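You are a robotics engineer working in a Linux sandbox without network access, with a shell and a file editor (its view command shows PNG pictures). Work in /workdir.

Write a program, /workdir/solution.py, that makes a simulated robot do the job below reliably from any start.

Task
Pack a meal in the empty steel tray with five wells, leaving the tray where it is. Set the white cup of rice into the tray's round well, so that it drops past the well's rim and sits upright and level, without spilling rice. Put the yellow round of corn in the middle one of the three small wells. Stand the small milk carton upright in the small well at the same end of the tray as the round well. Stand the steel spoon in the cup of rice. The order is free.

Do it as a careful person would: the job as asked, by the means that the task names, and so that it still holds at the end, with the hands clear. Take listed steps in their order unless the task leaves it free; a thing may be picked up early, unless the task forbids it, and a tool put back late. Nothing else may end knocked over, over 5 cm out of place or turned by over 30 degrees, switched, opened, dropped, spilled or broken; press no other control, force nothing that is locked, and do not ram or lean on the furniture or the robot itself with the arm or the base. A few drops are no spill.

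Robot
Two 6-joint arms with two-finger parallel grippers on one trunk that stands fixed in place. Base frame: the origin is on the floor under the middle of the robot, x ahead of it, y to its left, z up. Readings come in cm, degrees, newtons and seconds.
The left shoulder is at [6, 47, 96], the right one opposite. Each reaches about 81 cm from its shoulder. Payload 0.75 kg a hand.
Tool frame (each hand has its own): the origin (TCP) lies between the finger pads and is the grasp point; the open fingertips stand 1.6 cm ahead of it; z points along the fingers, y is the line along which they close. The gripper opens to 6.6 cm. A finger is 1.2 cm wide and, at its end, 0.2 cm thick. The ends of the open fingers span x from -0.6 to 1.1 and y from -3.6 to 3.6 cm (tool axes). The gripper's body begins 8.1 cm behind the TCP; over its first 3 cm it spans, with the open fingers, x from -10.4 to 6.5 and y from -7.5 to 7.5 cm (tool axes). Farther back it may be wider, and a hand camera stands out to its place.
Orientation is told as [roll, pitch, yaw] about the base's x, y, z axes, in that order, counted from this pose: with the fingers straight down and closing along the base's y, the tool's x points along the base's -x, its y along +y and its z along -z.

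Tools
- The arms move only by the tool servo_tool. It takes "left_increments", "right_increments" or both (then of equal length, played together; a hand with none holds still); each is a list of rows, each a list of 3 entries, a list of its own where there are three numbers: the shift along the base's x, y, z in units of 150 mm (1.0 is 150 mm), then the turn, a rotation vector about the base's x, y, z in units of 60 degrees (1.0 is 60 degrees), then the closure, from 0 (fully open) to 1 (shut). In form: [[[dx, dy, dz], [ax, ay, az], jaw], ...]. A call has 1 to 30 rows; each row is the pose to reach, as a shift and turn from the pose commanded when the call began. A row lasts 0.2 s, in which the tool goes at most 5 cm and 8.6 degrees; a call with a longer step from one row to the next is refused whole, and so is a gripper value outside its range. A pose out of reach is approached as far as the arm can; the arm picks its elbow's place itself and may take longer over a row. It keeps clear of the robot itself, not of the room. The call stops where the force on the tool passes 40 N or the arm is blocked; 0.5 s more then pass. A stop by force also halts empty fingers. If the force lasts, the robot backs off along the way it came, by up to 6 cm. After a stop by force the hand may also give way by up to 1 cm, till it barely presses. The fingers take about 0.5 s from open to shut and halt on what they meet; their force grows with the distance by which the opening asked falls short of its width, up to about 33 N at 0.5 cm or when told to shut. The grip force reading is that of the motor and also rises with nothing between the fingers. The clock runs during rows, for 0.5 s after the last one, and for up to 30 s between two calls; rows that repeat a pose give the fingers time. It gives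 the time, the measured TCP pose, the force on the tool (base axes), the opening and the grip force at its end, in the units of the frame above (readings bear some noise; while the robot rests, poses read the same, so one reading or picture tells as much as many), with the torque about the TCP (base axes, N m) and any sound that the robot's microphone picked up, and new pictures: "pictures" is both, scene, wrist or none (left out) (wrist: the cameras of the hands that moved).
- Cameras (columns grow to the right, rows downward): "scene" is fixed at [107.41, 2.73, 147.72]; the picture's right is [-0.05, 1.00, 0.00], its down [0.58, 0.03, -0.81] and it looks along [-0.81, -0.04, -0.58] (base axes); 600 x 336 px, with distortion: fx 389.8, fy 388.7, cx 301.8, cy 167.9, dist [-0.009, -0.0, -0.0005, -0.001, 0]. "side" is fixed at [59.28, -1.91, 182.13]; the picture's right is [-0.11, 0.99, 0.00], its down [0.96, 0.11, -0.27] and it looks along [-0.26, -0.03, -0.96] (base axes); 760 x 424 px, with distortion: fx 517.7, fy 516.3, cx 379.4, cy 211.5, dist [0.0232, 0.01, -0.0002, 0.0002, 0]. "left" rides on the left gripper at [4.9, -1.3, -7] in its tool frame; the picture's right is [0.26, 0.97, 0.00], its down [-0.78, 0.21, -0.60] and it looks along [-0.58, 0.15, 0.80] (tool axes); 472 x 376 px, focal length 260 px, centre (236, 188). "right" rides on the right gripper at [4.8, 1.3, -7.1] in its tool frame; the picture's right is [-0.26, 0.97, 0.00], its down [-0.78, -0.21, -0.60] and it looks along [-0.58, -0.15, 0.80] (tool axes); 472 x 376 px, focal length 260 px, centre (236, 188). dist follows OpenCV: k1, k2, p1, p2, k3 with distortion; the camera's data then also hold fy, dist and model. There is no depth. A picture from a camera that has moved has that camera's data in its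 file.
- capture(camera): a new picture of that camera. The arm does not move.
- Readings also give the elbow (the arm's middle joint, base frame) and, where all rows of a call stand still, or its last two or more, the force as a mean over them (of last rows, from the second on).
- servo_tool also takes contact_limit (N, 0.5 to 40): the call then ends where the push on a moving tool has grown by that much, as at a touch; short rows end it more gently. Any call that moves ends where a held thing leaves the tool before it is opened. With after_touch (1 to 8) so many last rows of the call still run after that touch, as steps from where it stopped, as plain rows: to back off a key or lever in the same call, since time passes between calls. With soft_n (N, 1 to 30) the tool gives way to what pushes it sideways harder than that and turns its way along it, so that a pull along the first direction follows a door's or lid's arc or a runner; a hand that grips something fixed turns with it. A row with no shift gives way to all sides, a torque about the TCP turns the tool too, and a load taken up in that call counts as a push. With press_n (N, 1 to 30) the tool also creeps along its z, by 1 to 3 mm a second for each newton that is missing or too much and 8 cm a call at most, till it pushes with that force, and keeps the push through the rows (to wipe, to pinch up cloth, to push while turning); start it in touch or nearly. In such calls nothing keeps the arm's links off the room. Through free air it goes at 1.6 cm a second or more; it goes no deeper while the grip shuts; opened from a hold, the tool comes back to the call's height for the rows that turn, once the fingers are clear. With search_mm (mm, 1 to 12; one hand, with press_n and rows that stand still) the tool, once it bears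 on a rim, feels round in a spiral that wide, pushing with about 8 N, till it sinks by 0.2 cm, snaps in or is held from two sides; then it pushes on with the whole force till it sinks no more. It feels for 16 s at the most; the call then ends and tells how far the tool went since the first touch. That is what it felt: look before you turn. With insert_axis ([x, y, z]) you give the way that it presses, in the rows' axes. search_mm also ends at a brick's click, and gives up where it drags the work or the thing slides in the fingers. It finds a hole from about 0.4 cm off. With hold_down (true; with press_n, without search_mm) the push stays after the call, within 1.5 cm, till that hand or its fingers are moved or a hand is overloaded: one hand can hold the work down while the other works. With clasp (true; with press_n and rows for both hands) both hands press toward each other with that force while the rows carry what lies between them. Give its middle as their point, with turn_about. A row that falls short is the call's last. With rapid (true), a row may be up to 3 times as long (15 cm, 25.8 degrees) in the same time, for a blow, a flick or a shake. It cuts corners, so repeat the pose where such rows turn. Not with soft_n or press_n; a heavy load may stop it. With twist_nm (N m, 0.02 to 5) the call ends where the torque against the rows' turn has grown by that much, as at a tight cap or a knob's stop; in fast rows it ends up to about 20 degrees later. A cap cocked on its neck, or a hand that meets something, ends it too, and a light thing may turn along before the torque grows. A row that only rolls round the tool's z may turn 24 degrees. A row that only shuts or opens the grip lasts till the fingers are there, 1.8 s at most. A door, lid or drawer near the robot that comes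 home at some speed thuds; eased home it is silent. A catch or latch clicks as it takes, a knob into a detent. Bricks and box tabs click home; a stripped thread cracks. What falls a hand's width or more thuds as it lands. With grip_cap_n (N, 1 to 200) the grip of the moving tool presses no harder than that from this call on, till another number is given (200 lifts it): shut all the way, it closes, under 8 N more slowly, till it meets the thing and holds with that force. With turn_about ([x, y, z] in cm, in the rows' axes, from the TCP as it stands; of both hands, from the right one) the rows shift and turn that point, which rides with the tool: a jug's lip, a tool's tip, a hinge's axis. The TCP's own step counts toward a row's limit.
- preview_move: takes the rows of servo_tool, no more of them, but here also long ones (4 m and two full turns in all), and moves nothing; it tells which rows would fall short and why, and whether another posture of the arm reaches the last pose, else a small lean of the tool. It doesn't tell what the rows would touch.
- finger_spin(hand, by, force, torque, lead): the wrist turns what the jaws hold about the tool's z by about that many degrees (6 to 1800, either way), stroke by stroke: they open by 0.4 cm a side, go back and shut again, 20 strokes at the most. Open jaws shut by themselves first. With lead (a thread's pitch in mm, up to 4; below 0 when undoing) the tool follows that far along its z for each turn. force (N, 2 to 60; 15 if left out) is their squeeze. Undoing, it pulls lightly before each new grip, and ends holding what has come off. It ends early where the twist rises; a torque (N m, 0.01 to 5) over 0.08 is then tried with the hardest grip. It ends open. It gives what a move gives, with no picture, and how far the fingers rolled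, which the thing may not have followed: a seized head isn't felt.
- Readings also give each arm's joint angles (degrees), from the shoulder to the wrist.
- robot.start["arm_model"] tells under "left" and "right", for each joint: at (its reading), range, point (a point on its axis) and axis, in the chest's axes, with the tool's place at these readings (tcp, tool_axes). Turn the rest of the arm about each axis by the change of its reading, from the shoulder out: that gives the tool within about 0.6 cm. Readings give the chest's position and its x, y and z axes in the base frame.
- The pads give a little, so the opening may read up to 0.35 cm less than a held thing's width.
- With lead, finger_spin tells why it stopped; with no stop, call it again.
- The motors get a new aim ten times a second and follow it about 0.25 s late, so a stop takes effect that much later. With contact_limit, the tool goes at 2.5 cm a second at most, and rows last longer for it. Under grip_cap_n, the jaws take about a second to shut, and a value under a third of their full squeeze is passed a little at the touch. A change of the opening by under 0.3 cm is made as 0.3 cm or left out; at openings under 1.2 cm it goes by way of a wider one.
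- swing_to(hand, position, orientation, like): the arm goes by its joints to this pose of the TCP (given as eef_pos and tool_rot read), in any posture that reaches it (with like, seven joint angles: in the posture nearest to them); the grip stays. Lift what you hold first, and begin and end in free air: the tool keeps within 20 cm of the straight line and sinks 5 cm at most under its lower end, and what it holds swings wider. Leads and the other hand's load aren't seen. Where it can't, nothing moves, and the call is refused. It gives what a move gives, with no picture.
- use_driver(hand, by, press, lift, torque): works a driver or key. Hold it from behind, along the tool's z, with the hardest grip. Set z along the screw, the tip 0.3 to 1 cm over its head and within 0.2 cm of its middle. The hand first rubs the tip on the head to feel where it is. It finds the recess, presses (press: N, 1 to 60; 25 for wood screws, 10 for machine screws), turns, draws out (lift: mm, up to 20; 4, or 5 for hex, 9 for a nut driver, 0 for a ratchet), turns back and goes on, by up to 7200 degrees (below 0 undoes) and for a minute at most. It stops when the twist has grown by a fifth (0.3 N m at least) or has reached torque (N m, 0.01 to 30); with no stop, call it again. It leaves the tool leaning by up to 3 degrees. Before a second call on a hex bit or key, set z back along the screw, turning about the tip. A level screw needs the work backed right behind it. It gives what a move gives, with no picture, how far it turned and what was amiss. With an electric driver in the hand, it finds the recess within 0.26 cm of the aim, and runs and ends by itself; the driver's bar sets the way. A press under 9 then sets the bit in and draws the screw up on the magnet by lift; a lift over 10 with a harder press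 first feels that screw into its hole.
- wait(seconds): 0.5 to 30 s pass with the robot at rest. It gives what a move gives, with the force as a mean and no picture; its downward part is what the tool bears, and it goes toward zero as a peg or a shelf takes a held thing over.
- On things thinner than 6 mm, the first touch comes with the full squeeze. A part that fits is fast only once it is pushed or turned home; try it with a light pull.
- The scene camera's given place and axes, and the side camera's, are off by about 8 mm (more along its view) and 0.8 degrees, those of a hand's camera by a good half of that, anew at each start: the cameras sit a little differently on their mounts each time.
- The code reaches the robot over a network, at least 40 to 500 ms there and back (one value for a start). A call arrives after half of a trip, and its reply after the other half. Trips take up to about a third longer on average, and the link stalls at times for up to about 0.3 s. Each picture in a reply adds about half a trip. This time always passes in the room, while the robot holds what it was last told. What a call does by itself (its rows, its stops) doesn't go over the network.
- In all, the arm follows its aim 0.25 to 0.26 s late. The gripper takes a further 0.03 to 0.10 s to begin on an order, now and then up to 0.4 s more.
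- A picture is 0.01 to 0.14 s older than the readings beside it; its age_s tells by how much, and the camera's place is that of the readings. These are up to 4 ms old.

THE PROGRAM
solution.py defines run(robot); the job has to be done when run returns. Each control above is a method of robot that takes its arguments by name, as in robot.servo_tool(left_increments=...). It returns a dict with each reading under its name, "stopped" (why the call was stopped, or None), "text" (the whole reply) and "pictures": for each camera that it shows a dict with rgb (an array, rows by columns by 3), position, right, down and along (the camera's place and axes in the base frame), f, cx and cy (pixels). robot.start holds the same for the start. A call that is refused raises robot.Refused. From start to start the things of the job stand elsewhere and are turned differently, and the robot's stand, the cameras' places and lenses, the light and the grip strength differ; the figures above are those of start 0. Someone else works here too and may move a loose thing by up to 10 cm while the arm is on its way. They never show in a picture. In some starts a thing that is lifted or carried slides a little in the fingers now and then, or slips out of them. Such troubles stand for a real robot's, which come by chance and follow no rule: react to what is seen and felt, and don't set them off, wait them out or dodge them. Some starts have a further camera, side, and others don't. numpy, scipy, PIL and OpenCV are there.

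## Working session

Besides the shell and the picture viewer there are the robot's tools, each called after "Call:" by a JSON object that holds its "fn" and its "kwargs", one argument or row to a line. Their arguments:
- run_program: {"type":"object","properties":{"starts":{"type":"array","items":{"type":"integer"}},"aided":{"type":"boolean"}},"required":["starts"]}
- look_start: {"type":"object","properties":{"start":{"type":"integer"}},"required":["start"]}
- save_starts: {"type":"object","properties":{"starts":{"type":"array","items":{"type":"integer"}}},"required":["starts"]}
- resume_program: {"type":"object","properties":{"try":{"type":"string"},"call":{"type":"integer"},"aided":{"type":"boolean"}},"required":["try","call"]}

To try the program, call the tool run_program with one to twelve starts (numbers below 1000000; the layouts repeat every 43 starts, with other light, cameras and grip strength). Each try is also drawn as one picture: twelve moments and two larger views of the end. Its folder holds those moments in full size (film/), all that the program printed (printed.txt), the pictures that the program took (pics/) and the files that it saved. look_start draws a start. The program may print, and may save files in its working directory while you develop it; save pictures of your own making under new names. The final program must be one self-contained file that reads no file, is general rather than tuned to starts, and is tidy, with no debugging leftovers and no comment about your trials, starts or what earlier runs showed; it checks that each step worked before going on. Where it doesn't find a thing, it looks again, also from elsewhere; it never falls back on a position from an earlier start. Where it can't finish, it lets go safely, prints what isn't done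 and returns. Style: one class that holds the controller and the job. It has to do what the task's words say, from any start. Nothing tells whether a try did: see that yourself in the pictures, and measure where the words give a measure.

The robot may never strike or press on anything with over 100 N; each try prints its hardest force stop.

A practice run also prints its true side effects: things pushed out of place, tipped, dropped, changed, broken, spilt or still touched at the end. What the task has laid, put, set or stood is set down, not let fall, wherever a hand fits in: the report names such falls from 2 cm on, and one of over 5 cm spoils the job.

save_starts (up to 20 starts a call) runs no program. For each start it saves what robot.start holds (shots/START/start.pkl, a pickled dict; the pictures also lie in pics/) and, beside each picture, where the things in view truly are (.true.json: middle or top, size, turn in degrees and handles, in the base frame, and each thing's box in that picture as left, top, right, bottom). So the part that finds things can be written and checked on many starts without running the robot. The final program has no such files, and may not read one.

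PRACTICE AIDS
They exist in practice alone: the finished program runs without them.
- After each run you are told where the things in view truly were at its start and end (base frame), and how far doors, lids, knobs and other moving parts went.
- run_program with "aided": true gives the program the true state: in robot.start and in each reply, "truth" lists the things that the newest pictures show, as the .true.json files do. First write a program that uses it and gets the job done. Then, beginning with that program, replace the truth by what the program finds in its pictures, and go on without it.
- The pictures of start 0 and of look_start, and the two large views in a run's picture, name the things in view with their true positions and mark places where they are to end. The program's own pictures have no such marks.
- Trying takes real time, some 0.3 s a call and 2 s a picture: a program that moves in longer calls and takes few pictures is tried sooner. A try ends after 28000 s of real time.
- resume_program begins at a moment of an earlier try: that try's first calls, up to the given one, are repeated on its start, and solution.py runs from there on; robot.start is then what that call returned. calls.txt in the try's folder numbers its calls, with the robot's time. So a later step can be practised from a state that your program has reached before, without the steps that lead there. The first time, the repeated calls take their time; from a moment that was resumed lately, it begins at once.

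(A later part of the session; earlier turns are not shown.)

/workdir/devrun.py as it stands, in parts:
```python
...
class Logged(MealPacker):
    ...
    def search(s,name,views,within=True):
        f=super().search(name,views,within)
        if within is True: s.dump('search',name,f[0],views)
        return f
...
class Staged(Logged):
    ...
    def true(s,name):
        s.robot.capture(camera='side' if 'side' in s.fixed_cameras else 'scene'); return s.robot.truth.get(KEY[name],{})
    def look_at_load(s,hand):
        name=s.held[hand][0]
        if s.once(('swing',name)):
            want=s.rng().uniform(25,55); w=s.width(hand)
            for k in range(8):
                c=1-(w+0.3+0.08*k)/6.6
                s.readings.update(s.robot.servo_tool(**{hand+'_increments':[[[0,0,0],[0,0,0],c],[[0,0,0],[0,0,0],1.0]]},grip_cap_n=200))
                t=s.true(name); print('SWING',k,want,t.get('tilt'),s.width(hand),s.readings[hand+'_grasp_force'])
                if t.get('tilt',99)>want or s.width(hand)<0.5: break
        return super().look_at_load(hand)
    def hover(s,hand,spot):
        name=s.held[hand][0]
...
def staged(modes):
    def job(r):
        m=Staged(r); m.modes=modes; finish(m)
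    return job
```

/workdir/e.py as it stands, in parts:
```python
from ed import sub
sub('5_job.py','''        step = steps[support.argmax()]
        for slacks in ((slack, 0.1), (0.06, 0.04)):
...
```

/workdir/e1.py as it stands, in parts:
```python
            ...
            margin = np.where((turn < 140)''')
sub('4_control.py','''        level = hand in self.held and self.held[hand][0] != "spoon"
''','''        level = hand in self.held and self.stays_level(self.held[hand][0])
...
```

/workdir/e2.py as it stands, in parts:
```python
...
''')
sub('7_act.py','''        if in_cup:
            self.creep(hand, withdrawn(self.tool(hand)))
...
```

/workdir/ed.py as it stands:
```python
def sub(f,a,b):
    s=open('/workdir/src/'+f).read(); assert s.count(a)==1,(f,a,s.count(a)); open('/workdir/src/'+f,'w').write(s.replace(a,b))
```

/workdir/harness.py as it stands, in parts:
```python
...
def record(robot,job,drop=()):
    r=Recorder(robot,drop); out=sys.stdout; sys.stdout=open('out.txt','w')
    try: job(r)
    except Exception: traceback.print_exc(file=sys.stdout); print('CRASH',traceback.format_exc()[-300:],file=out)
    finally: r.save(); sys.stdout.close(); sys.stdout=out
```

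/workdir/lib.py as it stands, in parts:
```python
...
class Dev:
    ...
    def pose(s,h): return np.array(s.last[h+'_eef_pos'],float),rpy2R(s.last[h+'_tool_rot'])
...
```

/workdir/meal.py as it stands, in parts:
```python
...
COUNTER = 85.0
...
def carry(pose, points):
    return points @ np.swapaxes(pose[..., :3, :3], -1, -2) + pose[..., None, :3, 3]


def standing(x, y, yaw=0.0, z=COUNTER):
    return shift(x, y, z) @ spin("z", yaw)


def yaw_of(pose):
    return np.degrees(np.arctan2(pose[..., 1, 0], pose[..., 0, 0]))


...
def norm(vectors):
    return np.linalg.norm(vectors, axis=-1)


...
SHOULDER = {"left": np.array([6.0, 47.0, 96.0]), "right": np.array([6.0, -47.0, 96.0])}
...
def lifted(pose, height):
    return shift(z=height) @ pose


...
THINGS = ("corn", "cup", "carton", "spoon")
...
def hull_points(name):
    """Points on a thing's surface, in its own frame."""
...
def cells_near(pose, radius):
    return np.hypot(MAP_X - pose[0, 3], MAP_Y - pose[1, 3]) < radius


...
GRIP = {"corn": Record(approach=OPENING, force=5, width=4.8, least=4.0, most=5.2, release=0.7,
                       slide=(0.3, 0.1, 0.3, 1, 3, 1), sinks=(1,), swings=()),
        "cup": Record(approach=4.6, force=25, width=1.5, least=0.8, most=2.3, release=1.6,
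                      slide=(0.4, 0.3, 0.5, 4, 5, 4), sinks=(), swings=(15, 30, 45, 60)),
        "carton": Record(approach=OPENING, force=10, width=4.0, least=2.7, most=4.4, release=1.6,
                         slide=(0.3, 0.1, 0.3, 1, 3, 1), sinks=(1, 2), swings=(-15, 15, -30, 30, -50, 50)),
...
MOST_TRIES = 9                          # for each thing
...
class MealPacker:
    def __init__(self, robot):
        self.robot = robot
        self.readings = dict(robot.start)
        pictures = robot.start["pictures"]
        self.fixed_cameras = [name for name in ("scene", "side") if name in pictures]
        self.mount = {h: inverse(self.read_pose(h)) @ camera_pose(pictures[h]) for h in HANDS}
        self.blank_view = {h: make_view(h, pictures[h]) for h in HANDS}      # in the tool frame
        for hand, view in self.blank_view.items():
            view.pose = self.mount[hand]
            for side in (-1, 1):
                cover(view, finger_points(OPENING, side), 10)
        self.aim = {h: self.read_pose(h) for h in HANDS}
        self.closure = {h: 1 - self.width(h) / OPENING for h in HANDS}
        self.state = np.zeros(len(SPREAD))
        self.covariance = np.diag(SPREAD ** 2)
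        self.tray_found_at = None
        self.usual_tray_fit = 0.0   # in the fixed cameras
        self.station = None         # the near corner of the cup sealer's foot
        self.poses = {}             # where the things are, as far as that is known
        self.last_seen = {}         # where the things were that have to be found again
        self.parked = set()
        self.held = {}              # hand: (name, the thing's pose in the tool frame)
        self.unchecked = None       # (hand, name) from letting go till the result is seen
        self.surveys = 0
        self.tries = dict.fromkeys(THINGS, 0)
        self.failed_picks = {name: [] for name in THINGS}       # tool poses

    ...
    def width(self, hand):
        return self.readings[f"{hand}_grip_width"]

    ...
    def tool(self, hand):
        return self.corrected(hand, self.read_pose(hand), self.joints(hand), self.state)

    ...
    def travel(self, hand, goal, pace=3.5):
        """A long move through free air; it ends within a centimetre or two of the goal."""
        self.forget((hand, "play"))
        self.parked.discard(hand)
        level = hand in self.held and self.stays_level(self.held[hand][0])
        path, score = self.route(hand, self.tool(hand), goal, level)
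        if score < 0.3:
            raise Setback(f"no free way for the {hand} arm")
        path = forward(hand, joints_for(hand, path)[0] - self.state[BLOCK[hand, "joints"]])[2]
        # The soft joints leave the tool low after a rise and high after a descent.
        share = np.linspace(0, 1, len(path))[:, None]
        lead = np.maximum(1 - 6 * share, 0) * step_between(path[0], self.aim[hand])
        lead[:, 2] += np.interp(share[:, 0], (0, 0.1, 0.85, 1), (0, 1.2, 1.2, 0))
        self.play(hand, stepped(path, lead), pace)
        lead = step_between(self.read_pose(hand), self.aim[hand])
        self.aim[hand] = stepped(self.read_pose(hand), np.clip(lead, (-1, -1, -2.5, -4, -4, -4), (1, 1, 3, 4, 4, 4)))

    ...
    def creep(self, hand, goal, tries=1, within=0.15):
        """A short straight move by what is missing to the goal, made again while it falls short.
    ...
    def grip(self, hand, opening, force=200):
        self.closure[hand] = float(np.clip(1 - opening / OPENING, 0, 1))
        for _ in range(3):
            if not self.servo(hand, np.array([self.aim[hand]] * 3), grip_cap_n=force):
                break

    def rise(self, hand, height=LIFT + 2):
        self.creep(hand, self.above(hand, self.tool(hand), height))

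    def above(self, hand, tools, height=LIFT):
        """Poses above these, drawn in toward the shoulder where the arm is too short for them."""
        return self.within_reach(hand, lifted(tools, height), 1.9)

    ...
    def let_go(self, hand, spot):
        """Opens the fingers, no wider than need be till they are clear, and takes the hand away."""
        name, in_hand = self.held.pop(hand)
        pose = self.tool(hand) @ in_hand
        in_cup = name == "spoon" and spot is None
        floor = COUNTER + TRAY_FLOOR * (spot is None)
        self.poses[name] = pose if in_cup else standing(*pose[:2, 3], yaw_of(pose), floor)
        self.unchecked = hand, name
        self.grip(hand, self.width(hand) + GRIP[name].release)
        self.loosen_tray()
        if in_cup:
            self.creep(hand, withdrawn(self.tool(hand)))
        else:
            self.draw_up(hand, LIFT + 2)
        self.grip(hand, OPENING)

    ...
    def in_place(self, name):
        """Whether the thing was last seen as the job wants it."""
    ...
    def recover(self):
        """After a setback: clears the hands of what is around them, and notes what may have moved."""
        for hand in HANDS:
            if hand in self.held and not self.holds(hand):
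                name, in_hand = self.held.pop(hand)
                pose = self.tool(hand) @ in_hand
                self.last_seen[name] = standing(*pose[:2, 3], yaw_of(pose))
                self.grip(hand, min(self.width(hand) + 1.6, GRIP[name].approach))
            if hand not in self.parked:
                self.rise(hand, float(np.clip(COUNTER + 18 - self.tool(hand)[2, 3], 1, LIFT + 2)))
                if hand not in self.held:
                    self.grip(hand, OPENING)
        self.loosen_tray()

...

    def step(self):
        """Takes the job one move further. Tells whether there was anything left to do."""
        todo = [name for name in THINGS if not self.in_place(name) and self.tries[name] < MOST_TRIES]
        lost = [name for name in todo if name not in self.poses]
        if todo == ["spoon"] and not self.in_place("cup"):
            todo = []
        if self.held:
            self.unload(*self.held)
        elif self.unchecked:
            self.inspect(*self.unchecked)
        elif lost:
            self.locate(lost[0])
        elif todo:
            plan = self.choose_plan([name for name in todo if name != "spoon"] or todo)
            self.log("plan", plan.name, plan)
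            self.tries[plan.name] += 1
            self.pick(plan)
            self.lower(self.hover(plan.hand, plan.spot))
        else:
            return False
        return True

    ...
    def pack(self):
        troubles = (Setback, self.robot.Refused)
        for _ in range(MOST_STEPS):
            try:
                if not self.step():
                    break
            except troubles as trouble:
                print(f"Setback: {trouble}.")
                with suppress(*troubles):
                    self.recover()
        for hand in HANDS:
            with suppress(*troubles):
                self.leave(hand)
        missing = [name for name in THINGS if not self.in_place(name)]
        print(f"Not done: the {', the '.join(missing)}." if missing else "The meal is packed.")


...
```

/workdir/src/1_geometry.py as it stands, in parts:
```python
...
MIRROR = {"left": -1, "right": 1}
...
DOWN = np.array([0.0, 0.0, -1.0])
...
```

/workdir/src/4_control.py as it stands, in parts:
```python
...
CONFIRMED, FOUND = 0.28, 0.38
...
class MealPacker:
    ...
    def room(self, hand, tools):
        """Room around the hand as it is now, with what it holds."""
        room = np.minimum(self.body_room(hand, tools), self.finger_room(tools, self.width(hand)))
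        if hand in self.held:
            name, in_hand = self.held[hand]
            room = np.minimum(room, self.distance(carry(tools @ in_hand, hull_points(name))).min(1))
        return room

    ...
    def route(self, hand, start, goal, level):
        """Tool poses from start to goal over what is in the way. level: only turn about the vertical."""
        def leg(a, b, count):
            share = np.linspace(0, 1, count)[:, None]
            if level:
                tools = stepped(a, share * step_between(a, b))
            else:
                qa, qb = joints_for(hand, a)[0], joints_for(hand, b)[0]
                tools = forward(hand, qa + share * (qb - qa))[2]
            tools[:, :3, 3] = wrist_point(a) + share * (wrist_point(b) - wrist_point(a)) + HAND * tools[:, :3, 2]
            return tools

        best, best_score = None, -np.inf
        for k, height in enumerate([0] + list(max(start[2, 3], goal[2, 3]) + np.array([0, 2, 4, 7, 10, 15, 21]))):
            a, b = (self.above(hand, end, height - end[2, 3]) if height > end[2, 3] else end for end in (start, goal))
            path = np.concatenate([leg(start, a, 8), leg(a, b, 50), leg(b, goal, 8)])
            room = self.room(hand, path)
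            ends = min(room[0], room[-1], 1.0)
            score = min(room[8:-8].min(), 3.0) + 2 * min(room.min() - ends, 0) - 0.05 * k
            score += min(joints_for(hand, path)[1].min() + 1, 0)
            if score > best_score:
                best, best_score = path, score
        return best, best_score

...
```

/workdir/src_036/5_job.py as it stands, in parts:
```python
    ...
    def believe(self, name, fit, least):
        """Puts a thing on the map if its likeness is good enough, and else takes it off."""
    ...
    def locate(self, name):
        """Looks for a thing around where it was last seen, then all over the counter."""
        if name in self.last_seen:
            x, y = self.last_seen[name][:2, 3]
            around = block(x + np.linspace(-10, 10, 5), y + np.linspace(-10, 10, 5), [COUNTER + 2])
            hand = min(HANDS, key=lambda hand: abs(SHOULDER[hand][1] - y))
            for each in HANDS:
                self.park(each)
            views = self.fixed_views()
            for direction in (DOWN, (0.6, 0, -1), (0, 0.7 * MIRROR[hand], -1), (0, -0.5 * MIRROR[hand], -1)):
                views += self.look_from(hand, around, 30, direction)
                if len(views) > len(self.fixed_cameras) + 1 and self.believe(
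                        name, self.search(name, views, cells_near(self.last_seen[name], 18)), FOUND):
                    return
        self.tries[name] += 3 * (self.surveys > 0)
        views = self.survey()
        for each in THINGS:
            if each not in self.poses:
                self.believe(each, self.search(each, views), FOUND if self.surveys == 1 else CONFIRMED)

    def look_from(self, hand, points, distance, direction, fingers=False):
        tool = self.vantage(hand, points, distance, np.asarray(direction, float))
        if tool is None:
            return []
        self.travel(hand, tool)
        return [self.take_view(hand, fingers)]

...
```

```bash
cd /workdir && cat src/1_geometry.py src/2_shapes.py; cat final.py; cat rep.py; cat calls.py; cat pm.py
```

```text
"""Packs a meal: cup of rice, corn and milk carton into their wells, the spoon into the cup.

Lengths are in cm, angles in degrees, poses are 4x4 matrices in the base frame.
Things are found by fitting their known shapes to the edges and colours of the pictures.
Every picture of the tray also calibrates the cameras and the arms' joint readings.
"""
from contextlib import contextmanager, suppress
from types import SimpleNamespace as Record

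import cv2
import numpy as np
from scipy.ndimage import median_filter, minimum_filter
from scipy.spatial.transform import Rotation

HANDS = ("left", "right")
COUNTER = 85.0


# ---------------------------------------------------------------- poses

def shift(x=0.0, y=0.0, z=0.0):
    xyz = np.stack(np.broadcast_arrays(x, y, z), -1)
    pose = np.tile(np.eye(4), xyz.shape[:-1] + (1, 1))
    pose[..., :3, 3] = xyz
    return pose


def spin(axis, angle):
    angle = np.radians(angle)
    i, j = {"x": (1, 2), "y": (2, 0), "z": (0, 1)}[axis]
    pose = np.tile(np.eye(4), np.shape(angle) + (1, 1))
    pose[..., i, i] = pose[..., j, j] = np.cos(angle)
    pose[..., j, i] = np.sin(angle)
    pose[..., i, j] = -np.sin(angle)
    return pose


def pose_of(six):
    """Pose from a shift and a rotation vector."""
    six = np.asarray(six, float)
    pose = shift(*np.moveaxis(six[..., :3], -1, 0))
    turns = Rotation.from_rotvec(np.radians(six[..., 3:]).reshape(-1, 3))
    pose[..., :3, :3] = turns.as_matrix().reshape(six.shape[:-1] + (3, 3))
    return pose


def step_between(a, b):
    """Shift and rotation vector, in base axes, that take pose a to pose b."""
    turn = b[..., :3, :3] @ np.swapaxes(a[..., :3, :3], -1, -2)
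    vector = Rotation.from_matrix(turn.reshape(-1, 3, 3)).as_rotvec()
    return np.concatenate([b[..., :3, 3] - a[..., :3, 3],
                           np.degrees(vector).reshape(turn.shape[:-1])], -1)


def stepped(pose, six):
    """The inverse of step_between: turn a pose about its own origin and shift it."""
    step = pose_of(six)
    moved = step @ pose
    moved[..., :3, 3] = pose[..., :3, 3] + step[..., :3, 3]
    return moved


def inverse(pose):
    return np.linalg.inv(pose)


def carry(pose, points):
    return points @ np.swapaxes(pose[..., :3, :3], -1, -2) + pose[..., None, :3, 3]


def standing(x, y, yaw=0.0, z=COUNTER):
    return shift(x, y, z) @ spin("z", yaw)


def yaw_of(pose):
    return np.degrees(np.arctan2(pose[..., 1, 0], pose[..., 0, 0]))


def angle_from_up(direction):
    return np.degrees(np.arccos(np.clip(direction[..., 2], -1, 1)))


def lying(pose):
    return angle_from_up(pose[..., :3, 2]) > 45


def turn_between(a, b):
    """The angle between the orientations of two poses."""
    return np.degrees(np.arccos(np.clip(((a[..., :3, :3] * b[..., :3, :3]).sum((-1, -2)) - 1) / 2, -1, 1)))


def wrap(angle):
    return (angle + 180) % 360 - 180


def norm(vectors):
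    return np.linalg.norm(vectors, axis=-1)


def grid(*axes):
    """All combinations of the values, as one flat array for each axis."""
    return [a.ravel() for a in np.meshgrid(*axes, indexing="ij")]


# ---------------------------------------------------------------- the arms

SHOULDER = {"left": np.array([6.0, 47.0, 96.0]), "right": np.array([6.0, -47.0, 96.0])}
MIRROR = {"left": -1, "right": 1}
UPPER_ARM, FOREARM, HAND, ELBOW_CRANK = 30.59, 30.0, 20.0, 78.69
REACH = UPPER_ARM + FOREARM
JOINTS_LOW = np.array([-120, -100, 5, -115, 10, -168])
JOINTS_HIGH = np.array([120, 66, 175, 115, 121, 168])
JOINTS_END = np.array([173, 68, 176, 173, 123, 173])     # just short of the end stops
POINTING_DOWN = spin("y", 180)
OPENING = 6.6
FINGERTIP = np.array([0.37, 0.0, 1.55])
PINCH = np.array([0.33, 0.0, 0.75])     # the middle of the fingers' hold
DOWN = np.array([0.0, 0.0, -1.0])


def other_hand(hand):
    return HANDS[hand == "left"]


def backed(tool, distance):
    return tool @ shift(z=-np.asarray(distance))


def lifted(pose, height):
    return shift(z=height) @ pose


def withdrawn(tool):
    return lifted(backed(tool, 6), 3)


def unhooked(tool):
    """Fingers that close along a slanted line have to go back before they rise: one lies under the thing."""
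    return backed(tool, 3.5 * (abs(tool[..., 2, 1]) > 0.25))


def pointing(azimuth, tilt, roll=0.0):
    """Tool orientation whose fingers lean by tilt from straight down toward azimuth."""
    return spin("z", azimuth) @ spin("y", -np.asarray(tilt)) @ POINTING_DOWN @ spin("z", roll)


def forward(hand, joints):
    """Poses of the elbow, the wrist and the tool."""
    q = np.moveaxis(joints, -1, 0)
    m = MIRROR[hand]
    elbow = (shift(*SHOULDER[hand]) @ spin("z", m * q[0]) @ spin("y", q[1] - ELBOW_CRANK)
             @ shift(UPPER_ARM))
    wrist = elbow @ spin("y", q[2] - 90 + ELBOW_CRANK) @ shift(FOREARM)
    tool = (wrist @ spin("x", m * q[3]) @ spin("y", q[4]) @ spin("x", m * q[5])
            @ shift(HAND) @ spin("y", 90))
    return elbow, wrist, tool


def wrist_point(tool):
    return tool[..., :3, 3] - HAND * tool[..., :3, 2]


def joints_for(hand, tool):
    """Joint angles for tool poses, and the reach that is to spare (below 0: not reachable)."""
    w = wrist_point(tool) - SHOULDER[hand]
    d = np.clip(norm(w), 1.0, REACH - 1e-3)
    azimuth = np.degrees(np.arctan2(w[..., 1], w[..., 0]))
    rise = np.arcsin(w[..., 2] / norm(w)) + np.arccos(
        (UPPER_ARM ** 2 + d ** 2 - FOREARM ** 2) / (2 * UPPER_ARM * d))
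    bend = np.arccos((d ** 2 - UPPER_ARM ** 2 - FOREARM ** 2) / (2 * UPPER_ARM * FOREARM))
    r = spin("y", np.degrees(rise - bend)) @ spin("z", -azimuth) @ tool @ spin("y", -90)
    m = MIRROR[hand]
    joints = np.stack([m * azimuth, ELBOW_CRANK - np.degrees(rise),
                       np.degrees(bend) + 90 - ELBOW_CRANK,
                       m * np.degrees(np.arctan2(r[..., 1, 0], -r[..., 2, 0])),
                       np.degrees(np.arccos(np.clip(r[..., 0, 0], -1, 1))),
                       m * np.degrees(np.arctan2(r[..., 0, 1], r[..., 0, 2]))], -1)
    inside = np.minimum(joints - JOINTS_LOW, JOINTS_HIGH - joints).min(-1)
    return joints, np.minimum(REACH - 0.4 - norm(w), inside / 4)


def paced(path, pace):
    """One pose for each row along a finely sampled path: up to pace cm a row, less at its ends."""
    steps = step_between(path[:-1], path[1:])
    effort = np.maximum(norm(steps[:, :3]) / pace, norm(steps[:, 3:]) / (2 * pace))
    effort = np.concatenate([[0], np.cumsum(effort)])
    count = int(effort[-1]) + (3 if effort[-1] > 1 else 1)
    speed = np.minimum(np.minimum(np.arange(1, count + 1), np.arange(count, 0, -1)), 3 if count > 4 else 1)
    marks = np.interp(np.cumsum(speed) / speed.sum() * effort[-1], effort, np.arange(len(path)))
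    index = np.minimum(marks.astype(int), len(steps) - 1)
    return np.concatenate([stepped(path[index], steps[index] * (marks - index)[:, None]), path[-1:]])


def block(xs, ys, zs):
    return np.stack(grid(xs, ys, zs), -1)


def finger_points(width, side):
    """Corners of one finger's sections, from its tip back to the gripper's body."""
    rows = []
    for back in (0, 0.7, 1.4, 2.2, 3, 4, 5, 6.5, 8):
        flare = min(back, 6.5)
        xs = np.linspace(-0.12 - 0.37 * flare, 0.85 + 0.2 * flare + 0.03 * flare ** 2, 2 + (back > 2))
        ys = side * (width / 2 + np.array([0.1 * back, 0.25 + 0.42 * flare]))
        rows.append(block(xs, ys, [FINGERTIP[2] - back]))
    return np.vstack(rows)


HAND_PARTS = [block([-2.5, 0, 2.5], np.linspace(-7.8, 7.8, 8), [-8.1, -10.5]),    # rail
              block([4, 6.6], [-2.8, 0, 2.8], [-7.2, -9.7]),                      # camera
              block([-10.6, -8, -5.5], [-2.7, 0, 2.7], [-10.5, -14.5]),           # motor
              block([-3.2, 3.2], [-3.2, 3.2], [-12.5, -15, -17.5, -20])]          # wrist


def finger_edges(width):
    """The edges of the fingers' ends that the hand's own camera sees."""
    lines = []
    for side in (-1, 1):
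        y = width / 2
        for a, b in (((-0.11, y, 1.556), (0.84, y, 1.556)),
                     ((-0.11, y, 1.556), (-1.2, y + 0.28, -1.444)),
                     ((0.84, y + 0.24, 1.556), (1.445, y + 1.54, -1.444))):
            lines.append(line_edge(np.multiply(a, (1, side, 1)), np.multiply(b, (1, side, 1)), 0.2))
    return np.vstack(lines)


# ---------------------------------------------------------------- shapes
# An edge is an array of rows (point, direction) in the thing's own frame, whose origin is
# the middle of its base.

def line_edge(a, b, step=0.4):
    a, b = np.asarray(a, float), np.asarray(b, float)
    count = max(1, round(norm(b - a) / step))
    points = a + (np.arange(count)[:, None] + 0.5) / count * (b - a)
    return np.hstack([points, np.tile((b - a) / norm(b - a), (count, 1))])


def oval_edge(x, y, z, a, b, step=0.4, start=0.0, end=360.0):
    count = max(1, round(np.radians(end - start) * (a + b) / 2 / step))
    t = np.radians(start + (np.arange(count) + 0.5) / count * (end - start))
    along = np.stack([-a * np.sin(t), b * np.cos(t), 0 * t], -1)
    points = np.stack([x + a * np.cos(t), y + b * np.sin(t), z + 0 * t], -1)
    return np.hstack([points, along / norm(along)[:, None]])


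def rounded_edge(x, y, half_x, half_y, radius, z, step=0.6):
    parts = []
    corners = np.array([(1, 1), (-1, 1), (-1, -1), (1, -1)]) * (half_x - radius, half_y - radius)
    for k, out in enumerate(np.array([(0, 1), (-1, 0), (0, -1), (1, 0)]) * radius):
        a, b = corners[k] + (x, y), corners[(k + 1) % 4] + (x, y)
        parts.append(oval_edge(*a, z, radius, radius, step, 90 * k, 90 * k + 90))
        if norm(b - a) > step:
            parts.append(line_edge((*(a + out), z), (*(b + out), z), step))
    return np.vstack(parts)


TRAY_HALF = (10.8, 14.8)
TRAY_LIP, TRAY_DECK, TRAY_FLOOR = 4.6, 4.3, 0.3
WELLS = {"round": (4.6, -8.6, 5.05, 5.05, 5.05),        # x, y, half sizes and corner radius
         "middle": (-5.4, 0.0, 4.3, 4.3, 1.9),          # of each well's mouth
         "corner": (-5.4, -9.3, 4.3, 4.4, 1.9),
         "spare": (-5.4, 9.3, 4.3, 4.4, 1.9),
         "large": (4.6, 5.4, 5.1, 8.3, 1.9)}
WELL_TAPER = 0.25
WELL_EDGES = np.vstack([rounded_edge(*well, TRAY_DECK) for well in WELLS.values()])
TRAY_EDGES = np.vstack([WELL_EDGES, rounded_edge(0, 0, *TRAY_HALF, 1.8, 4.5)])

CUP_HEIGHT, CUP_INSIDE, CUP_FLANGE, CUP_BASE = 7.0, 4.05, 5.4, 3.4
CORN_HEIGHT, CORN_RADIUS = 3.6, 2.4
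CARTON = np.array([4.0, 3.2, 9.5])
SPOON_END = 7.6                 # the bowl's tip lies at +x, the handle's end at -x
THINGS = ("corn", "cup", "carton", "spoon")

CUP_EDGES = np.vstack([oval_edge(0, 0, CUP_HEIGHT, CUP_INSIDE, CUP_INSIDE),
                       oval_edge(0, 0, CUP_HEIGHT - 0.2, CUP_FLANGE, CUP_FLANGE)])
CORN_EDGES = np.vstack([oval_edge(0, 0, z, r, r, 0.3) for z in (0, CORN_HEIGHT) for r in (1.07, 2.33)])
CARTON_CORNERS = block((-0.5, 0.5), (-0.5, 0.5), (0, 1)) * CARTON
CARTON_EDGES = np.vstack([line_edge(a, b, 0.25 if a[2] == b[2] > 0 else 0.5)
                          for k, a in enumerate(CARTON_CORNERS) for b in CARTON_CORNERS[:k] if (a != b).sum() == 1])
SPOON_EDGES = np.vstack([oval_edge(5.0, 0, 0.75, 2.62, 1.78, 0.25, -165, 165),
                         line_edge((-7.5, -0.6, 0.2), (-7.5, 0.6, 0.2), 0.25),
                         *(line_edge((-7.3, side * 0.7, 0.2), (2.2, side * 0.3, 0.65)) for side in (-1, 1))])

# What is bolted to the counter, as boxes from the near corner of the cup sealer's foot.
SEALER = np.array([((0, -22, 0), (33, 0, 2.8)), ((0, -37.5, 0), (20.5, -20, 13.5)),
                   ((23.5, -20.5, 0), (33, -1.5, 22))])
FIXTURES = np.vstack([SEALER, [((-3, -28, 2), (0, -23, 6)), ((24.5, -19, 21), (33.5, -3, 31)),
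                               ((7.5, -16, 12), (24.5, -6, 27)), ((9.5, -13, 27), (17.5, -9, 37)),
                               ((9.5, -17, 36.5), (13.5, -5, 40.5)),
                               ((0, 63, 0), (8.5, 75, 2.5)), ((7.5, 60.5, 0), (30.5, 77.5, 15.5))]])
COUNTER_FRONT = -21.0


def slab_distance(across, along):
    return np.hypot(np.maximum(across, 0), np.maximum(along, 0)) + np.minimum(np.maximum(across, along), 0)


def rounded_distance(p, x, y, half_x, half_y, radius):
    return slab_distance(abs(p[..., 0] - x) - half_x + radius, abs(p[..., 1] - y) - half_y + radius) - radius


def box_distance(p, low, high):
    out = np.maximum(low - p, p - high)
    return slab_distance(slab_distance(out[..., 0], out[..., 1]), out[..., 2])


def tray_distance(p):
    z = p[..., 2]
    mouth = np.min([rounded_distance(p, *well) for well in WELLS.values()], 0)
    to_wall = -mouth - WELL_TAPER * np.clip(TRAY_DECK - z, 0, None)
    inside = np.minimum(slab_distance(to_wall, z - TRAY_DECK), z - TRAY_FLOOR)
    outline = rounded_distance(p, 0, 0, *TRAY_HALF, 1.8)
    return np.where(mouth < 0, inside, slab_distance(outline, z - np.where(outline > -0.8, TRAY_LIP, TRAY_DECK)))


def distance_to(name, p):
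    """Signed distance from points, given in a thing's own frame, to that thing."""
    if name == "tray":
        return tray_distance(p)
    if name == "carton":
        return box_distance(p, CARTON * (-0.5, -0.5, 0), CARTON * (0.5, 0.5, 1))
    if name == "spoon":
        return np.minimum(box_distance(p, (-SPOON_END, -0.6, 0), (2.4, 0.6, 0.7)),
                          box_distance(p, (2.4, -1.8, 0), (SPOON_END, 1.8, 0.8)))
    r, z = norm(p[..., :2]), p[..., 2]
    if name == "corn":
        return slab_distance(r - CORN_RADIUS, abs(z - CORN_HEIGHT / 2) - CORN_HEIGHT / 2)
    wall = slab_distance(abs(r - CUP_BASE + 0.1 - 0.125 * z) - 0.12, abs(z - 3.5) - 3.5)
    flange = slab_distance(np.maximum(CUP_INSIDE - r, r - CUP_FLANGE), abs(z - 6.4) - 0.6)
    return np.minimum(np.minimum(wall, flange), slab_distance(r - CUP_BASE, abs(z - 1.5) - 1.5))


def hull_points(name):
    """Points on a thing's surface, in its own frame."""
    if name == "carton":
        return block((-2, 2), (-1.6, 1.6), np.linspace(0, CARTON[2], 5))
    if name == "spoon":
        return np.vstack([block(np.linspace(-SPOON_END, SPOON_END, 9), [0], [0.3]), block([5], (-1.8, 1.8), [0.3])])
    rings = {"cup": ((CUP_BASE, 0), (3.8, 3), (CUP_FLANGE, 6.5)),
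             "corn": ((CORN_RADIUS, 0), (CORN_RADIUS, CORN_HEIGHT))}[name]
    return np.vstack([oval_edge(0, 0, z, r, r, 1.5)[:, :3] for r, z in rings])


def own_edges(name, eye):
    """A thing's edges that it doesn't hide itself from an eye in its own frame."""
    if name in ("cup", "spoon"):
        return CUP_EDGES if name == "cup" else SPOON_EDGES
    edge = CARTON_EDGES
    if name == "corn":
        spread = np.arccos(CORN_RADIUS / max(norm(eye[:2]), CORN_RADIUS))
        sides = [CORN_RADIUS * np.array([np.cos(a), np.sin(a)])
                 for a in np.arctan2(eye[1], eye[0]) + np.array([-spread, spread])]
        edge = np.vstack([CORN_EDGES, *(line_edge((*p, 0), (*p, CORN_HEIGHT), 0.3) for p in sides)])
    toward = eye - edge[:, :3]
    return edge[distance_to(name, edge[:, :3] + 0.7 * toward / norm(toward)[:, None]) > -0.03]


def coloured_points(name, eye):
    """Points of a thing that have its colour and face an eye in its own frame."""
    if name == "spoon":
        return block((4, 5, 6), (-0.8, 0, 0.8), [0.4])
    if name == "carton":
        points = block(np.linspace(-1.4, 1.4, 5), (-1.6, 1.6), (0.5, 1.5, 2.5))
    else:
        rings = {"corn": ((0, 1.7), (1.2, CORN_RADIUS), (2.4, CORN_RADIUS), (CORN_HEIGHT, 1.7)),
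                 "cup": ((CUP_HEIGHT, 4.7), (5.8, 3.85))}[name]
        points = np.vstack([oval_edge(0, 0, z, r, r, 0.8)[:, :3] for z, r in rings])
    toward = eye - points
    return points[distance_to(name, points + toward / norm(toward)[:, None]) > 0.25]


def first_part(name, edge):
    """Splits a thing's edges in two parts, both of which must show for it to be believed."""
    if name == "spoon":
        return edge[:, 0] > 2.3
    if name == "cup":
        return norm(edge[:, :2]) < 4.7
    return abs(edge[:, 3]) > 0.7


import re
s=open('meal.py').read()
s=s.replace('''    def log(self, *what):
        pass

''','')
s=''.join(l for l in s.splitlines(True) if 'self.log(' not in l)
open('final_solution.py','w').write(s)
import ast
t=ast.parse(s)
names=[n.id for n in ast.walk(t) if isinstance(n,ast.Name) and isinstance(n.ctx,ast.Load)]+[n.attr for n in ast.walk(t) if isinstance(n,ast.Attribute) and isinstance(n.ctx,ast.Load)]
for n in ast.walk(t):
    if isinstance(n,ast.FunctionDef):
        if n.name not in names and n.name not in('run','__init__'): print('unused def',n.name)
        loads={x.id for x in ast.walk(n) if isinstance(x,ast.Name) and isinstance(x.ctx,ast.Load)}
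        for x in ast.walk(n):
            if isinstance(x,ast.Name) and isinstance(x.ctx,ast.Store) and x.id not in loads and x.id!='_': print('unused local',n.name,x.id)
        for a in n.args.args:
            if a.arg not in loads and a.arg!='self': print('unused arg',n.name,a.arg)
for n in t.body:
    if isinstance(n,ast.Assign):
        for x in ast.walk(n.targets[0]):
            if isinstance(x,ast.Name) and x.id not in names: print('unused const',x.id)
for n in ast.walk(t):
    if isinstance(n,ast.Attribute) and isinstance(n.ctx,ast.Store) and n.attr not in names: print('unused attr',n.attr)
L=s.split('\n'); print(len(L),'lines; longer than 120:',[(i+1,len(l)) for i,l in enumerate(L) if len(l)>120])
"""rep.py runs... : what was unusual in these runs, and the true end state"""
from dv import *
import sys,re
def endstate(log):
    T={}
    for n,kw,r in log:
        for t in r.get('truth') or []: T[t['name']]=t
    if not T: return ''
    s=''
    for n,w in (('corn','middle small well'),('cup','round well'),('carton','corner well')):
        t=T[KEY[n]]; w=T['left meal tray '+w]; s+=f"{n[:4]} {norm(np.subtract(t['centre'][:2],w['top'][:2])):.1f} z{t['centre'][2]} t{t['tilt']}|"
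    t=T[KEY['spoon']]; s+=f"spoon r{norm(np.subtract(t['centre'][:2],T[KEY['cup']]['centre'][:2])):.1f} z{t['centre'][2]} t{t['tilt']}"
    return s
for run in sorted(sys.argv[1:],key=srun):
    log=pickle.load(open(run+'/log.pkl','rb')); L=open(run+'/out.txt').read().split('\n')
    lik=[float(l.split()[-1]) for l in L if ' believe ' in l]
    print('==',run[5:],endstate(log),'minlik',min(lik or [0]),L[-3][:40] if len(L)>2 else '',L[-2])
    for l in L[:-3]:
        if re.search('Setback|doubt| stop |Trace|Error|  File',l): print('  ',l[:200])
        elif ' at put ' in l or ' at grip ' in l:
            v=np.array(re.search(r'\[([^\]]*)\]',l[l.index(']')+1:])[1].split(),float)
            if norm(v[:3])>0.9: print('  ',l[:120])
        elif ' load ' in l:
            v=np.array(re.findall(r'\[([^\]]*)\]',l)[-1].split(),float)
            if norm(v[:3])>1.3 or norm(v[3:])>10: print('  ',l[:170])
import sys,pickle,numpy as np
np.set_printoptions(precision=2,suppress=True,linewidth=200)
log=pickle.load(open(sys.argv[1]+'/log.pkl','rb')); a,b=int(sys.argv[2]),int(sys.argv[3])
for k in range(a,min(b+1,len(log))):
    n,kw,r=log[k]
    if n=='capture':
        tr={t['name'][:8]:(t.get('centre'),t.get('yaw'),t.get('tilt')) for t in r.get('truth') or [] if len(sys.argv)>4 and sys.argv[4] in t['name'] and 'centre' in t}
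        print(k,'capture',kw['camera'],tr); continue
    hs=[h for h in('left','right') if f'{h}_increments' in kw]
    for h in hs:
        rows=kw[f'{h}_increments']; e=rows[-1]
        print(k,h[0],len(rows),'cmd',np.array(e[0])*15,np.array(e[1])*60,round(e[2],2),'->',np.array(r[h+'_eef_pos']),np.array(r[h+'_tool_rot']),'F',np.array(r[h+'_force']),'w',r[h+'_grip_width'],r[h+'_grasp_force'],r['stopped'] or '',{k:v for k,v in r.items() if 'sound' in k} or '')
import sys,cv2,numpy as np
from mont import mont
run=sys.argv[1]; cols=int(sys.argv[2]); ims=[]
for n in sys.argv[3:]:
    crop=None
    if '@' in n: n,c=n.split('@'); crop=[int(x) for x in c.split(',')]
    im=cv2.imread(f'runs/{run}/pics/{n}.png')
    if crop: im=im[crop[1]:crop[3],crop[0]:crop[2]]
    s=min(400/im.shape[1],320/im.shape[0]); im=cv2.resize(im,None,fx=s,fy=s,interpolation=cv2.INTER_CUBIC)
    cv2.putText(im,n,(5,18),0,0.6,(0,255,0),2); ims.append(im)
cv2.imwrite('v/a.png',mont(ims,cols))
```

```bash
cd /workdir && cat > e3.py <<'EOF'
from ed import sub
# A: things that fell into their place are set down anew
sub('4_control.py',"""        self.unchecked = None       # (hand, name) from letting go till the result is seen
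""","""        self.unchecked = None       # (hand, name) from letting go till the result is seen
        self.dropped = set()        # what has fallen from the fingers and is yet to be set down
""")
sub('7_act.py',"""                self.last_seen[name] = standing(*pose[:2, 3], yaw_of(pose))
                self.grip(hand, min""","""                self.last_seen[name] = standing(*pose[:2, 3], yaw_of(pose))
                if carry(pose, hull_points(name))[:, 2].min() > COUNTER + 3.5:
                    self.dropped.add(name)
                self.grip(hand, min""")
sub('7_act.py',"""        self.unchecked = hand, name
        self.grip(hand, self.width(hand) + GRIP[name].release)""","""        self.unchecked = hand, name
        self.dropped.discard(name)
        self.grip(hand, self.width(hand) + GRIP[name].release)""")
sub('7_act.py',"""    def step(self):
        \"\"\"Takes the job one move further. Tells whether there was anything left to do.\"\"\"
        todo = [name for name in THINGS if not self.in_place(name) and self.tries[name] < MOST_TRIES]
""","""    def unpacked(self):
        return [name for name in THINGS if name in self.dropped or not self.in_place(name)]

    def step(self):
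        \"\"\"Takes the job one move further. Tells whether there was anything left to do.\"\"\"
        todo = [name for name in self.unpacked() if self.tries[name] < MOST_TRIES]
""")
sub('7_act.py',"""        missing = [name for name in THINGS if not self.in_place(name)]
""","""        missing = self.unpacked()
""")
sub('7_act.py',"""        if name == "spoon":
            self.creep(hand, lifted(plan.pick, 0.7), 3, 0.2)""","""        if name == "spoon" and not self.in_place(name):
            self.creep(hand, lifted(plan.pick, 0.7), 3, 0.2)""")
# B: sag
sub('4_control.py',"""        lead[:, 2] += np.interp(share[:, 0], (0, 0.1, 0.85, 1), (0, 1.2, 1.2, 0))
""","""        sag = np.interp(norm(path[:, :2, 3] - SHOULDER[hand][:2]), (40, 72), (1.2, 3.4))
        lead[:, 2] += sag * np.interp(share[:, 0], (0, 1 / 6, 0.85, 1), (0, 1, 1, 0.3 * (hand in self.held)))
""")
sub('4_control.py',"""(1, 1, 3, 4, 4, 4)))""","""(1, 1, 4, 4, 4, 4)))""")
sub('4_control.py',"""        self.creep(hand, self.above(hand, self.tool(hand), height))
""","""        self.creep(hand, self.above(hand, self.tool(hand), height), 2, 2.6)
""")
EOF
python e3.py && sh build.sh && grep -n "def creep" -A 16 meal.py | head -30; python rep.py runs/044* | head -80
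```

```text
932:    def creep(self, hand, goal, tries=1, within=0.15):
933-        """A short straight move by what is missing to the goal, made again while it falls short.
934-
935-        Tells whether the way was free: False where the tool has come down on something.
936-        """
937-        for attempt in range(tries):
938-            missing = step_between(self.tool(hand), goal)
939-            if attempt and max(norm(missing[:3]), norm(missing[3:]) / 12) < within * max(1, attempt - 1):
940-                break
941-            self.play(hand, stepped(self.aim[hand], np.linspace(0, 1, 12)[:, None] * missing), 1.5)
942-            if self.readings[f"{hand}_force"][2] > BLOCKED:
943-                return False
944-        return True
945-
946-    def touch_down(self, hand, direction, seconds):
947-        """Lets the tool sink along a direction till it, or what it holds, bears lightly on something."""
948-        before = self.read_pose(hand)
== 044_start33 corn 0.2 z87.1 t0|cup 33.7 z88.5 t0|cart 45.5 z89.7 t0|spoon r18.7 z85.2 t3 minlik 0.54 Not done: the cup, the carton, the spoon cpu 139 t 457.8
   Setback: the cup is not in the left hand.
   [144 t281] load cup [63.11  3.03 93.95] y21 t26 TRUE d[-0.09 -0.07  0.35] y45 t28 0.41 [ -0.95   3.69   2.27 -23.24  -0.75 -14.17] 1.82
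   Setback: the cup can't be set down as it is held.
   [149 t290] load cup [ 52.27 -10.23  94.08] y-1 t5 TRUE d[-0.03 -0.03  0.18] y17 t8 0.61 [ 0.88 -0.86  0.62  4.29  5.92  2.53] 1.81
   Setback: there is no safe way to move the cup or the carton.
   Setback: there is no safe way to move the cup or the carton.
   Setback: there is no safe way to move the cup or the carton.
   Setback: there is no safe way to move the carton.
   Setback: there is no safe way to move the carton.
== 044_start34 corn 0.1 z87.1 t0|cup 0.4 z88.9 t0|cart 0.3 z90.1 t0|spoon r3.9 z93.4 t110 minlik 0.37 The meal is packed. cpu 104 t 529.8
   Setback: the cup is not in the right hand.
   [145 t272] stop left the held thing left the tool (staged) [  42.2   15.    76.6   -9.7   76.7 -144.4]
   Setback: the left arm the held thing left the tool (staged).
   [155 t290] doubt carton [41.43 25.51 86.96] y-168 t90 TRUE d[-0.37  0.01 -0.04] y6 t90 0.28
   [157 t298] doubt carton [41.47 25.51 86.93] y-171 t90 TRUE d[-0.33  0.01 -0.07] y6 t90 0.32
   [159 t306] doubt carton [41.47 25.5  86.87] y178 t90 TRUE d[-0.33 -0.   -0.13] y6 t90 0.35
== 044_start37 corn 0.1 z87.1 t0|cup 0.2 z88.9 t0|cart 0.4 z90.1 t0|spoon r4.5 z93.0 t59 minlik 0.45 The meal is packed. cpu 73 t 421.3
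   Setback: the cup is not in the right hand.
   [139 t267] stop left the held thing left the tool (staged) [ 58.3  10.   89.6 -37.2  82.2 -96.3]
   Setback: the left arm the held thing left the tool (staged).
== 044_start39 corn 0.2 z87.1 t0|cup 0.2 z88.9 t0|cart 1.1 z90.1 t0|spoon r4.5 z93.1 t64 minlik 0.47 The meal is packed. cpu 68 t 494.4
   Setback: the cup is not in the right hand.
   [171 t382] stop right the held thing left the tool (staged) [  54.3   35.9   56.8  -37.3   67.1 -119. ]
   Setback: the right arm the held thing left the tool (staged).
== 044_start40 corn 0.1 z87.1 t0|cup 0.2 z88.9 t0|cart 1.5 z90.1 t0|spoon r3.3 z91.4 t47 minlik 0.41 The meal is packed. cpu 69 t 420.3
   Setback: the cup is not in the right hand.
   [104 t205] stop right stopped in row 4 (right hand): the held thing left the tool; the commanded pose is now the [  47.2   11.1   91.6  -19.7   68.4 -122.1]
   Setback: the right arm stopped in row 4 (right hand): the held thing left the tool.
   [162 t306] load carton [32.52 13.62 97.  ] y152 t19 TRUE d[1.02 1.52 0.4 ] y-28 t3 0.37 [ -2.19   0.08  -1.73   0.1  -17.65   0.17] 3.81
   [167 t316] stop left the held thing left the tool (staged) [ 31.3  28.   65.1  39.1  70.1 108.4]
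   Setback: the left arm the held thing left the tool (staged).
   [199 t384] load spoon [ 49.5    1.   101.14] y-80 t83 TRUE d[ 0.4   0.8  -0.06] y-91 t66 0.32 [ -0.17   0.02   0.82  -0.27 -13.52  -1.88] 0.93
   [208 t400] at put spoon [-0.24 -0.55 -2.97 -0.27  0.14  0.3 ] 5.80
== 044_start41 corn 0.4 z87.1 t0|cup 0.4 z88.9 t0|cart 0.7 z90.1 t0|spoon r4.0 z93.2 t115 minlik 0.39 The meal is packed. cpu 91 t 463.5
   Setback: the cup is not in the right hand.
   [177 t353] stop right the held thing left the tool (staged) [ 42.6  37.   56.2  17.7  43.2 158.1]
   Setback: the right arm the held thing left the tool (staged).
   [191 t376] at put carton [ 0.06  0.14  1.37  0.61 -0.98  0.32] 7.00
```

```bash
cd /workdir && cat > e3.py <<'EOF'
from ed import sub
sub('4_control.py',"""        best, best_score = None, -np.inf
        for k, height""","""        # A cup that swings in the fingers reaches farther down.
        ample = 4.5 if any(name == "cup" for name, _ in self.held.values()) else 3.0
        best, best_score = None, -np.inf
        for k, height""")
sub('4_control.py',"score = min(room[8:-8].min(), 3.0) +","score = min(room[8:-8].min(), ample) +")
sub('5_job.py',"""            for direction in (DOWN, (0.6, 0, -1), (0, 0.7 * MIRROR[hand], -1), (0, -0.5 * MIRROR[hand], -1)):
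                views += self.look_from(hand, around, 30, direction)
                if len(views) > len(self.fixed_cameras) + 1 and self.believe(
                        name, self.search(name, views, cells_near(self.last_seen[name], 18)), FOUND):
                    return
""","""            for direction in (DOWN, (0.6, 0, -1), (0, 0.7 * MIRROR[hand], -1), (0, -0.5 * MIRROR[hand], -1)):
                views += self.look_from(hand, around, 30, direction)
                looks = len(views) - len(self.fixed_cameras)
                if looks > 1 and self.believe(name, self.search(name, views, cells_near(self.last_seen[name], 18)),
                                              FOUND if looks < 4 else CONFIRMED + 0.03):
                    return
""")
s=open('devrun.py').read()
a=s.index("                c=1-(w+0.3+0.08*k)/6.6"); b=s.index("                t=s.true(name); print('SWING'")
s=s[:a]+"""                s.readings.update(s.robot.servo_tool(**{hand+'_increments':[[[0,0,0],[0,0,0],1.0]]},grip_cap_n=(5,4,3,2.5,2,1.5,1.2,1)[k]))
"""+s[b:]
s=s.replace("""s.width(hand)<0.5: break
""","""s.width(hand)<0.5: break
            s.grip(hand,0,GRIP[name].force); t=s.true(name); print('SWUNG',t.get('tilt'),s.width(hand))
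""")
open('devrun.py','w').write(s)
EOF
python e3.py && sh build.sh && cat > solution.py <<'EOF'
import sys; sys.path.insert(0,'/workdir')
import harness, devrun
def run(robot): harness.record(robot,devrun.staged([('swing','cup')]))
EOF
sed -n '/class Staged/,/def hover/p' devrun.py
```

```text
class Staged(Logged):
    """lets things swing or slip on purpose"""
    modes=(); done=None; cut=None
    def once(s,key):
        s.done=s.done or set()
        if key in s.done or key not in s.modes: return False
        s.done.add(key); return True
    def rng(s): return np.random.default_rng(int(abs(s.poses['tray'][0,3])*1000)+len(s.done))
    def true(s,name):
        s.robot.capture(camera='side' if 'side' in s.fixed_cameras else 'scene'); return s.robot.truth.get(KEY[name],{})
    def look_at_load(s,hand):
        name=s.held[hand][0]
        if s.once(('swing',name)):
            want=s.rng().uniform(25,55); w=s.width(hand)
            for k in range(8):
                s.readings.update(s.robot.servo_tool(**{hand+'_increments':[[[0,0,0],[0,0,0],1.0]]},grip_cap_n=(5,4,3,2.5,2,1.5,1.2,1)[k]))
                t=s.true(name); print('SWING',k,want,t.get('tilt'),s.width(hand),s.readings[hand+'_grasp_force'])
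                if t.get('tilt',99)>want or s.width(hand)<0.5: break
            s.grip(hand,0,GRIP[name].force); t=s.true(name); print('SWUNG',t.get('tilt'),s.width(hand))
        return super().look_at_load(hand)
    def hover(s,hand,spot):
```

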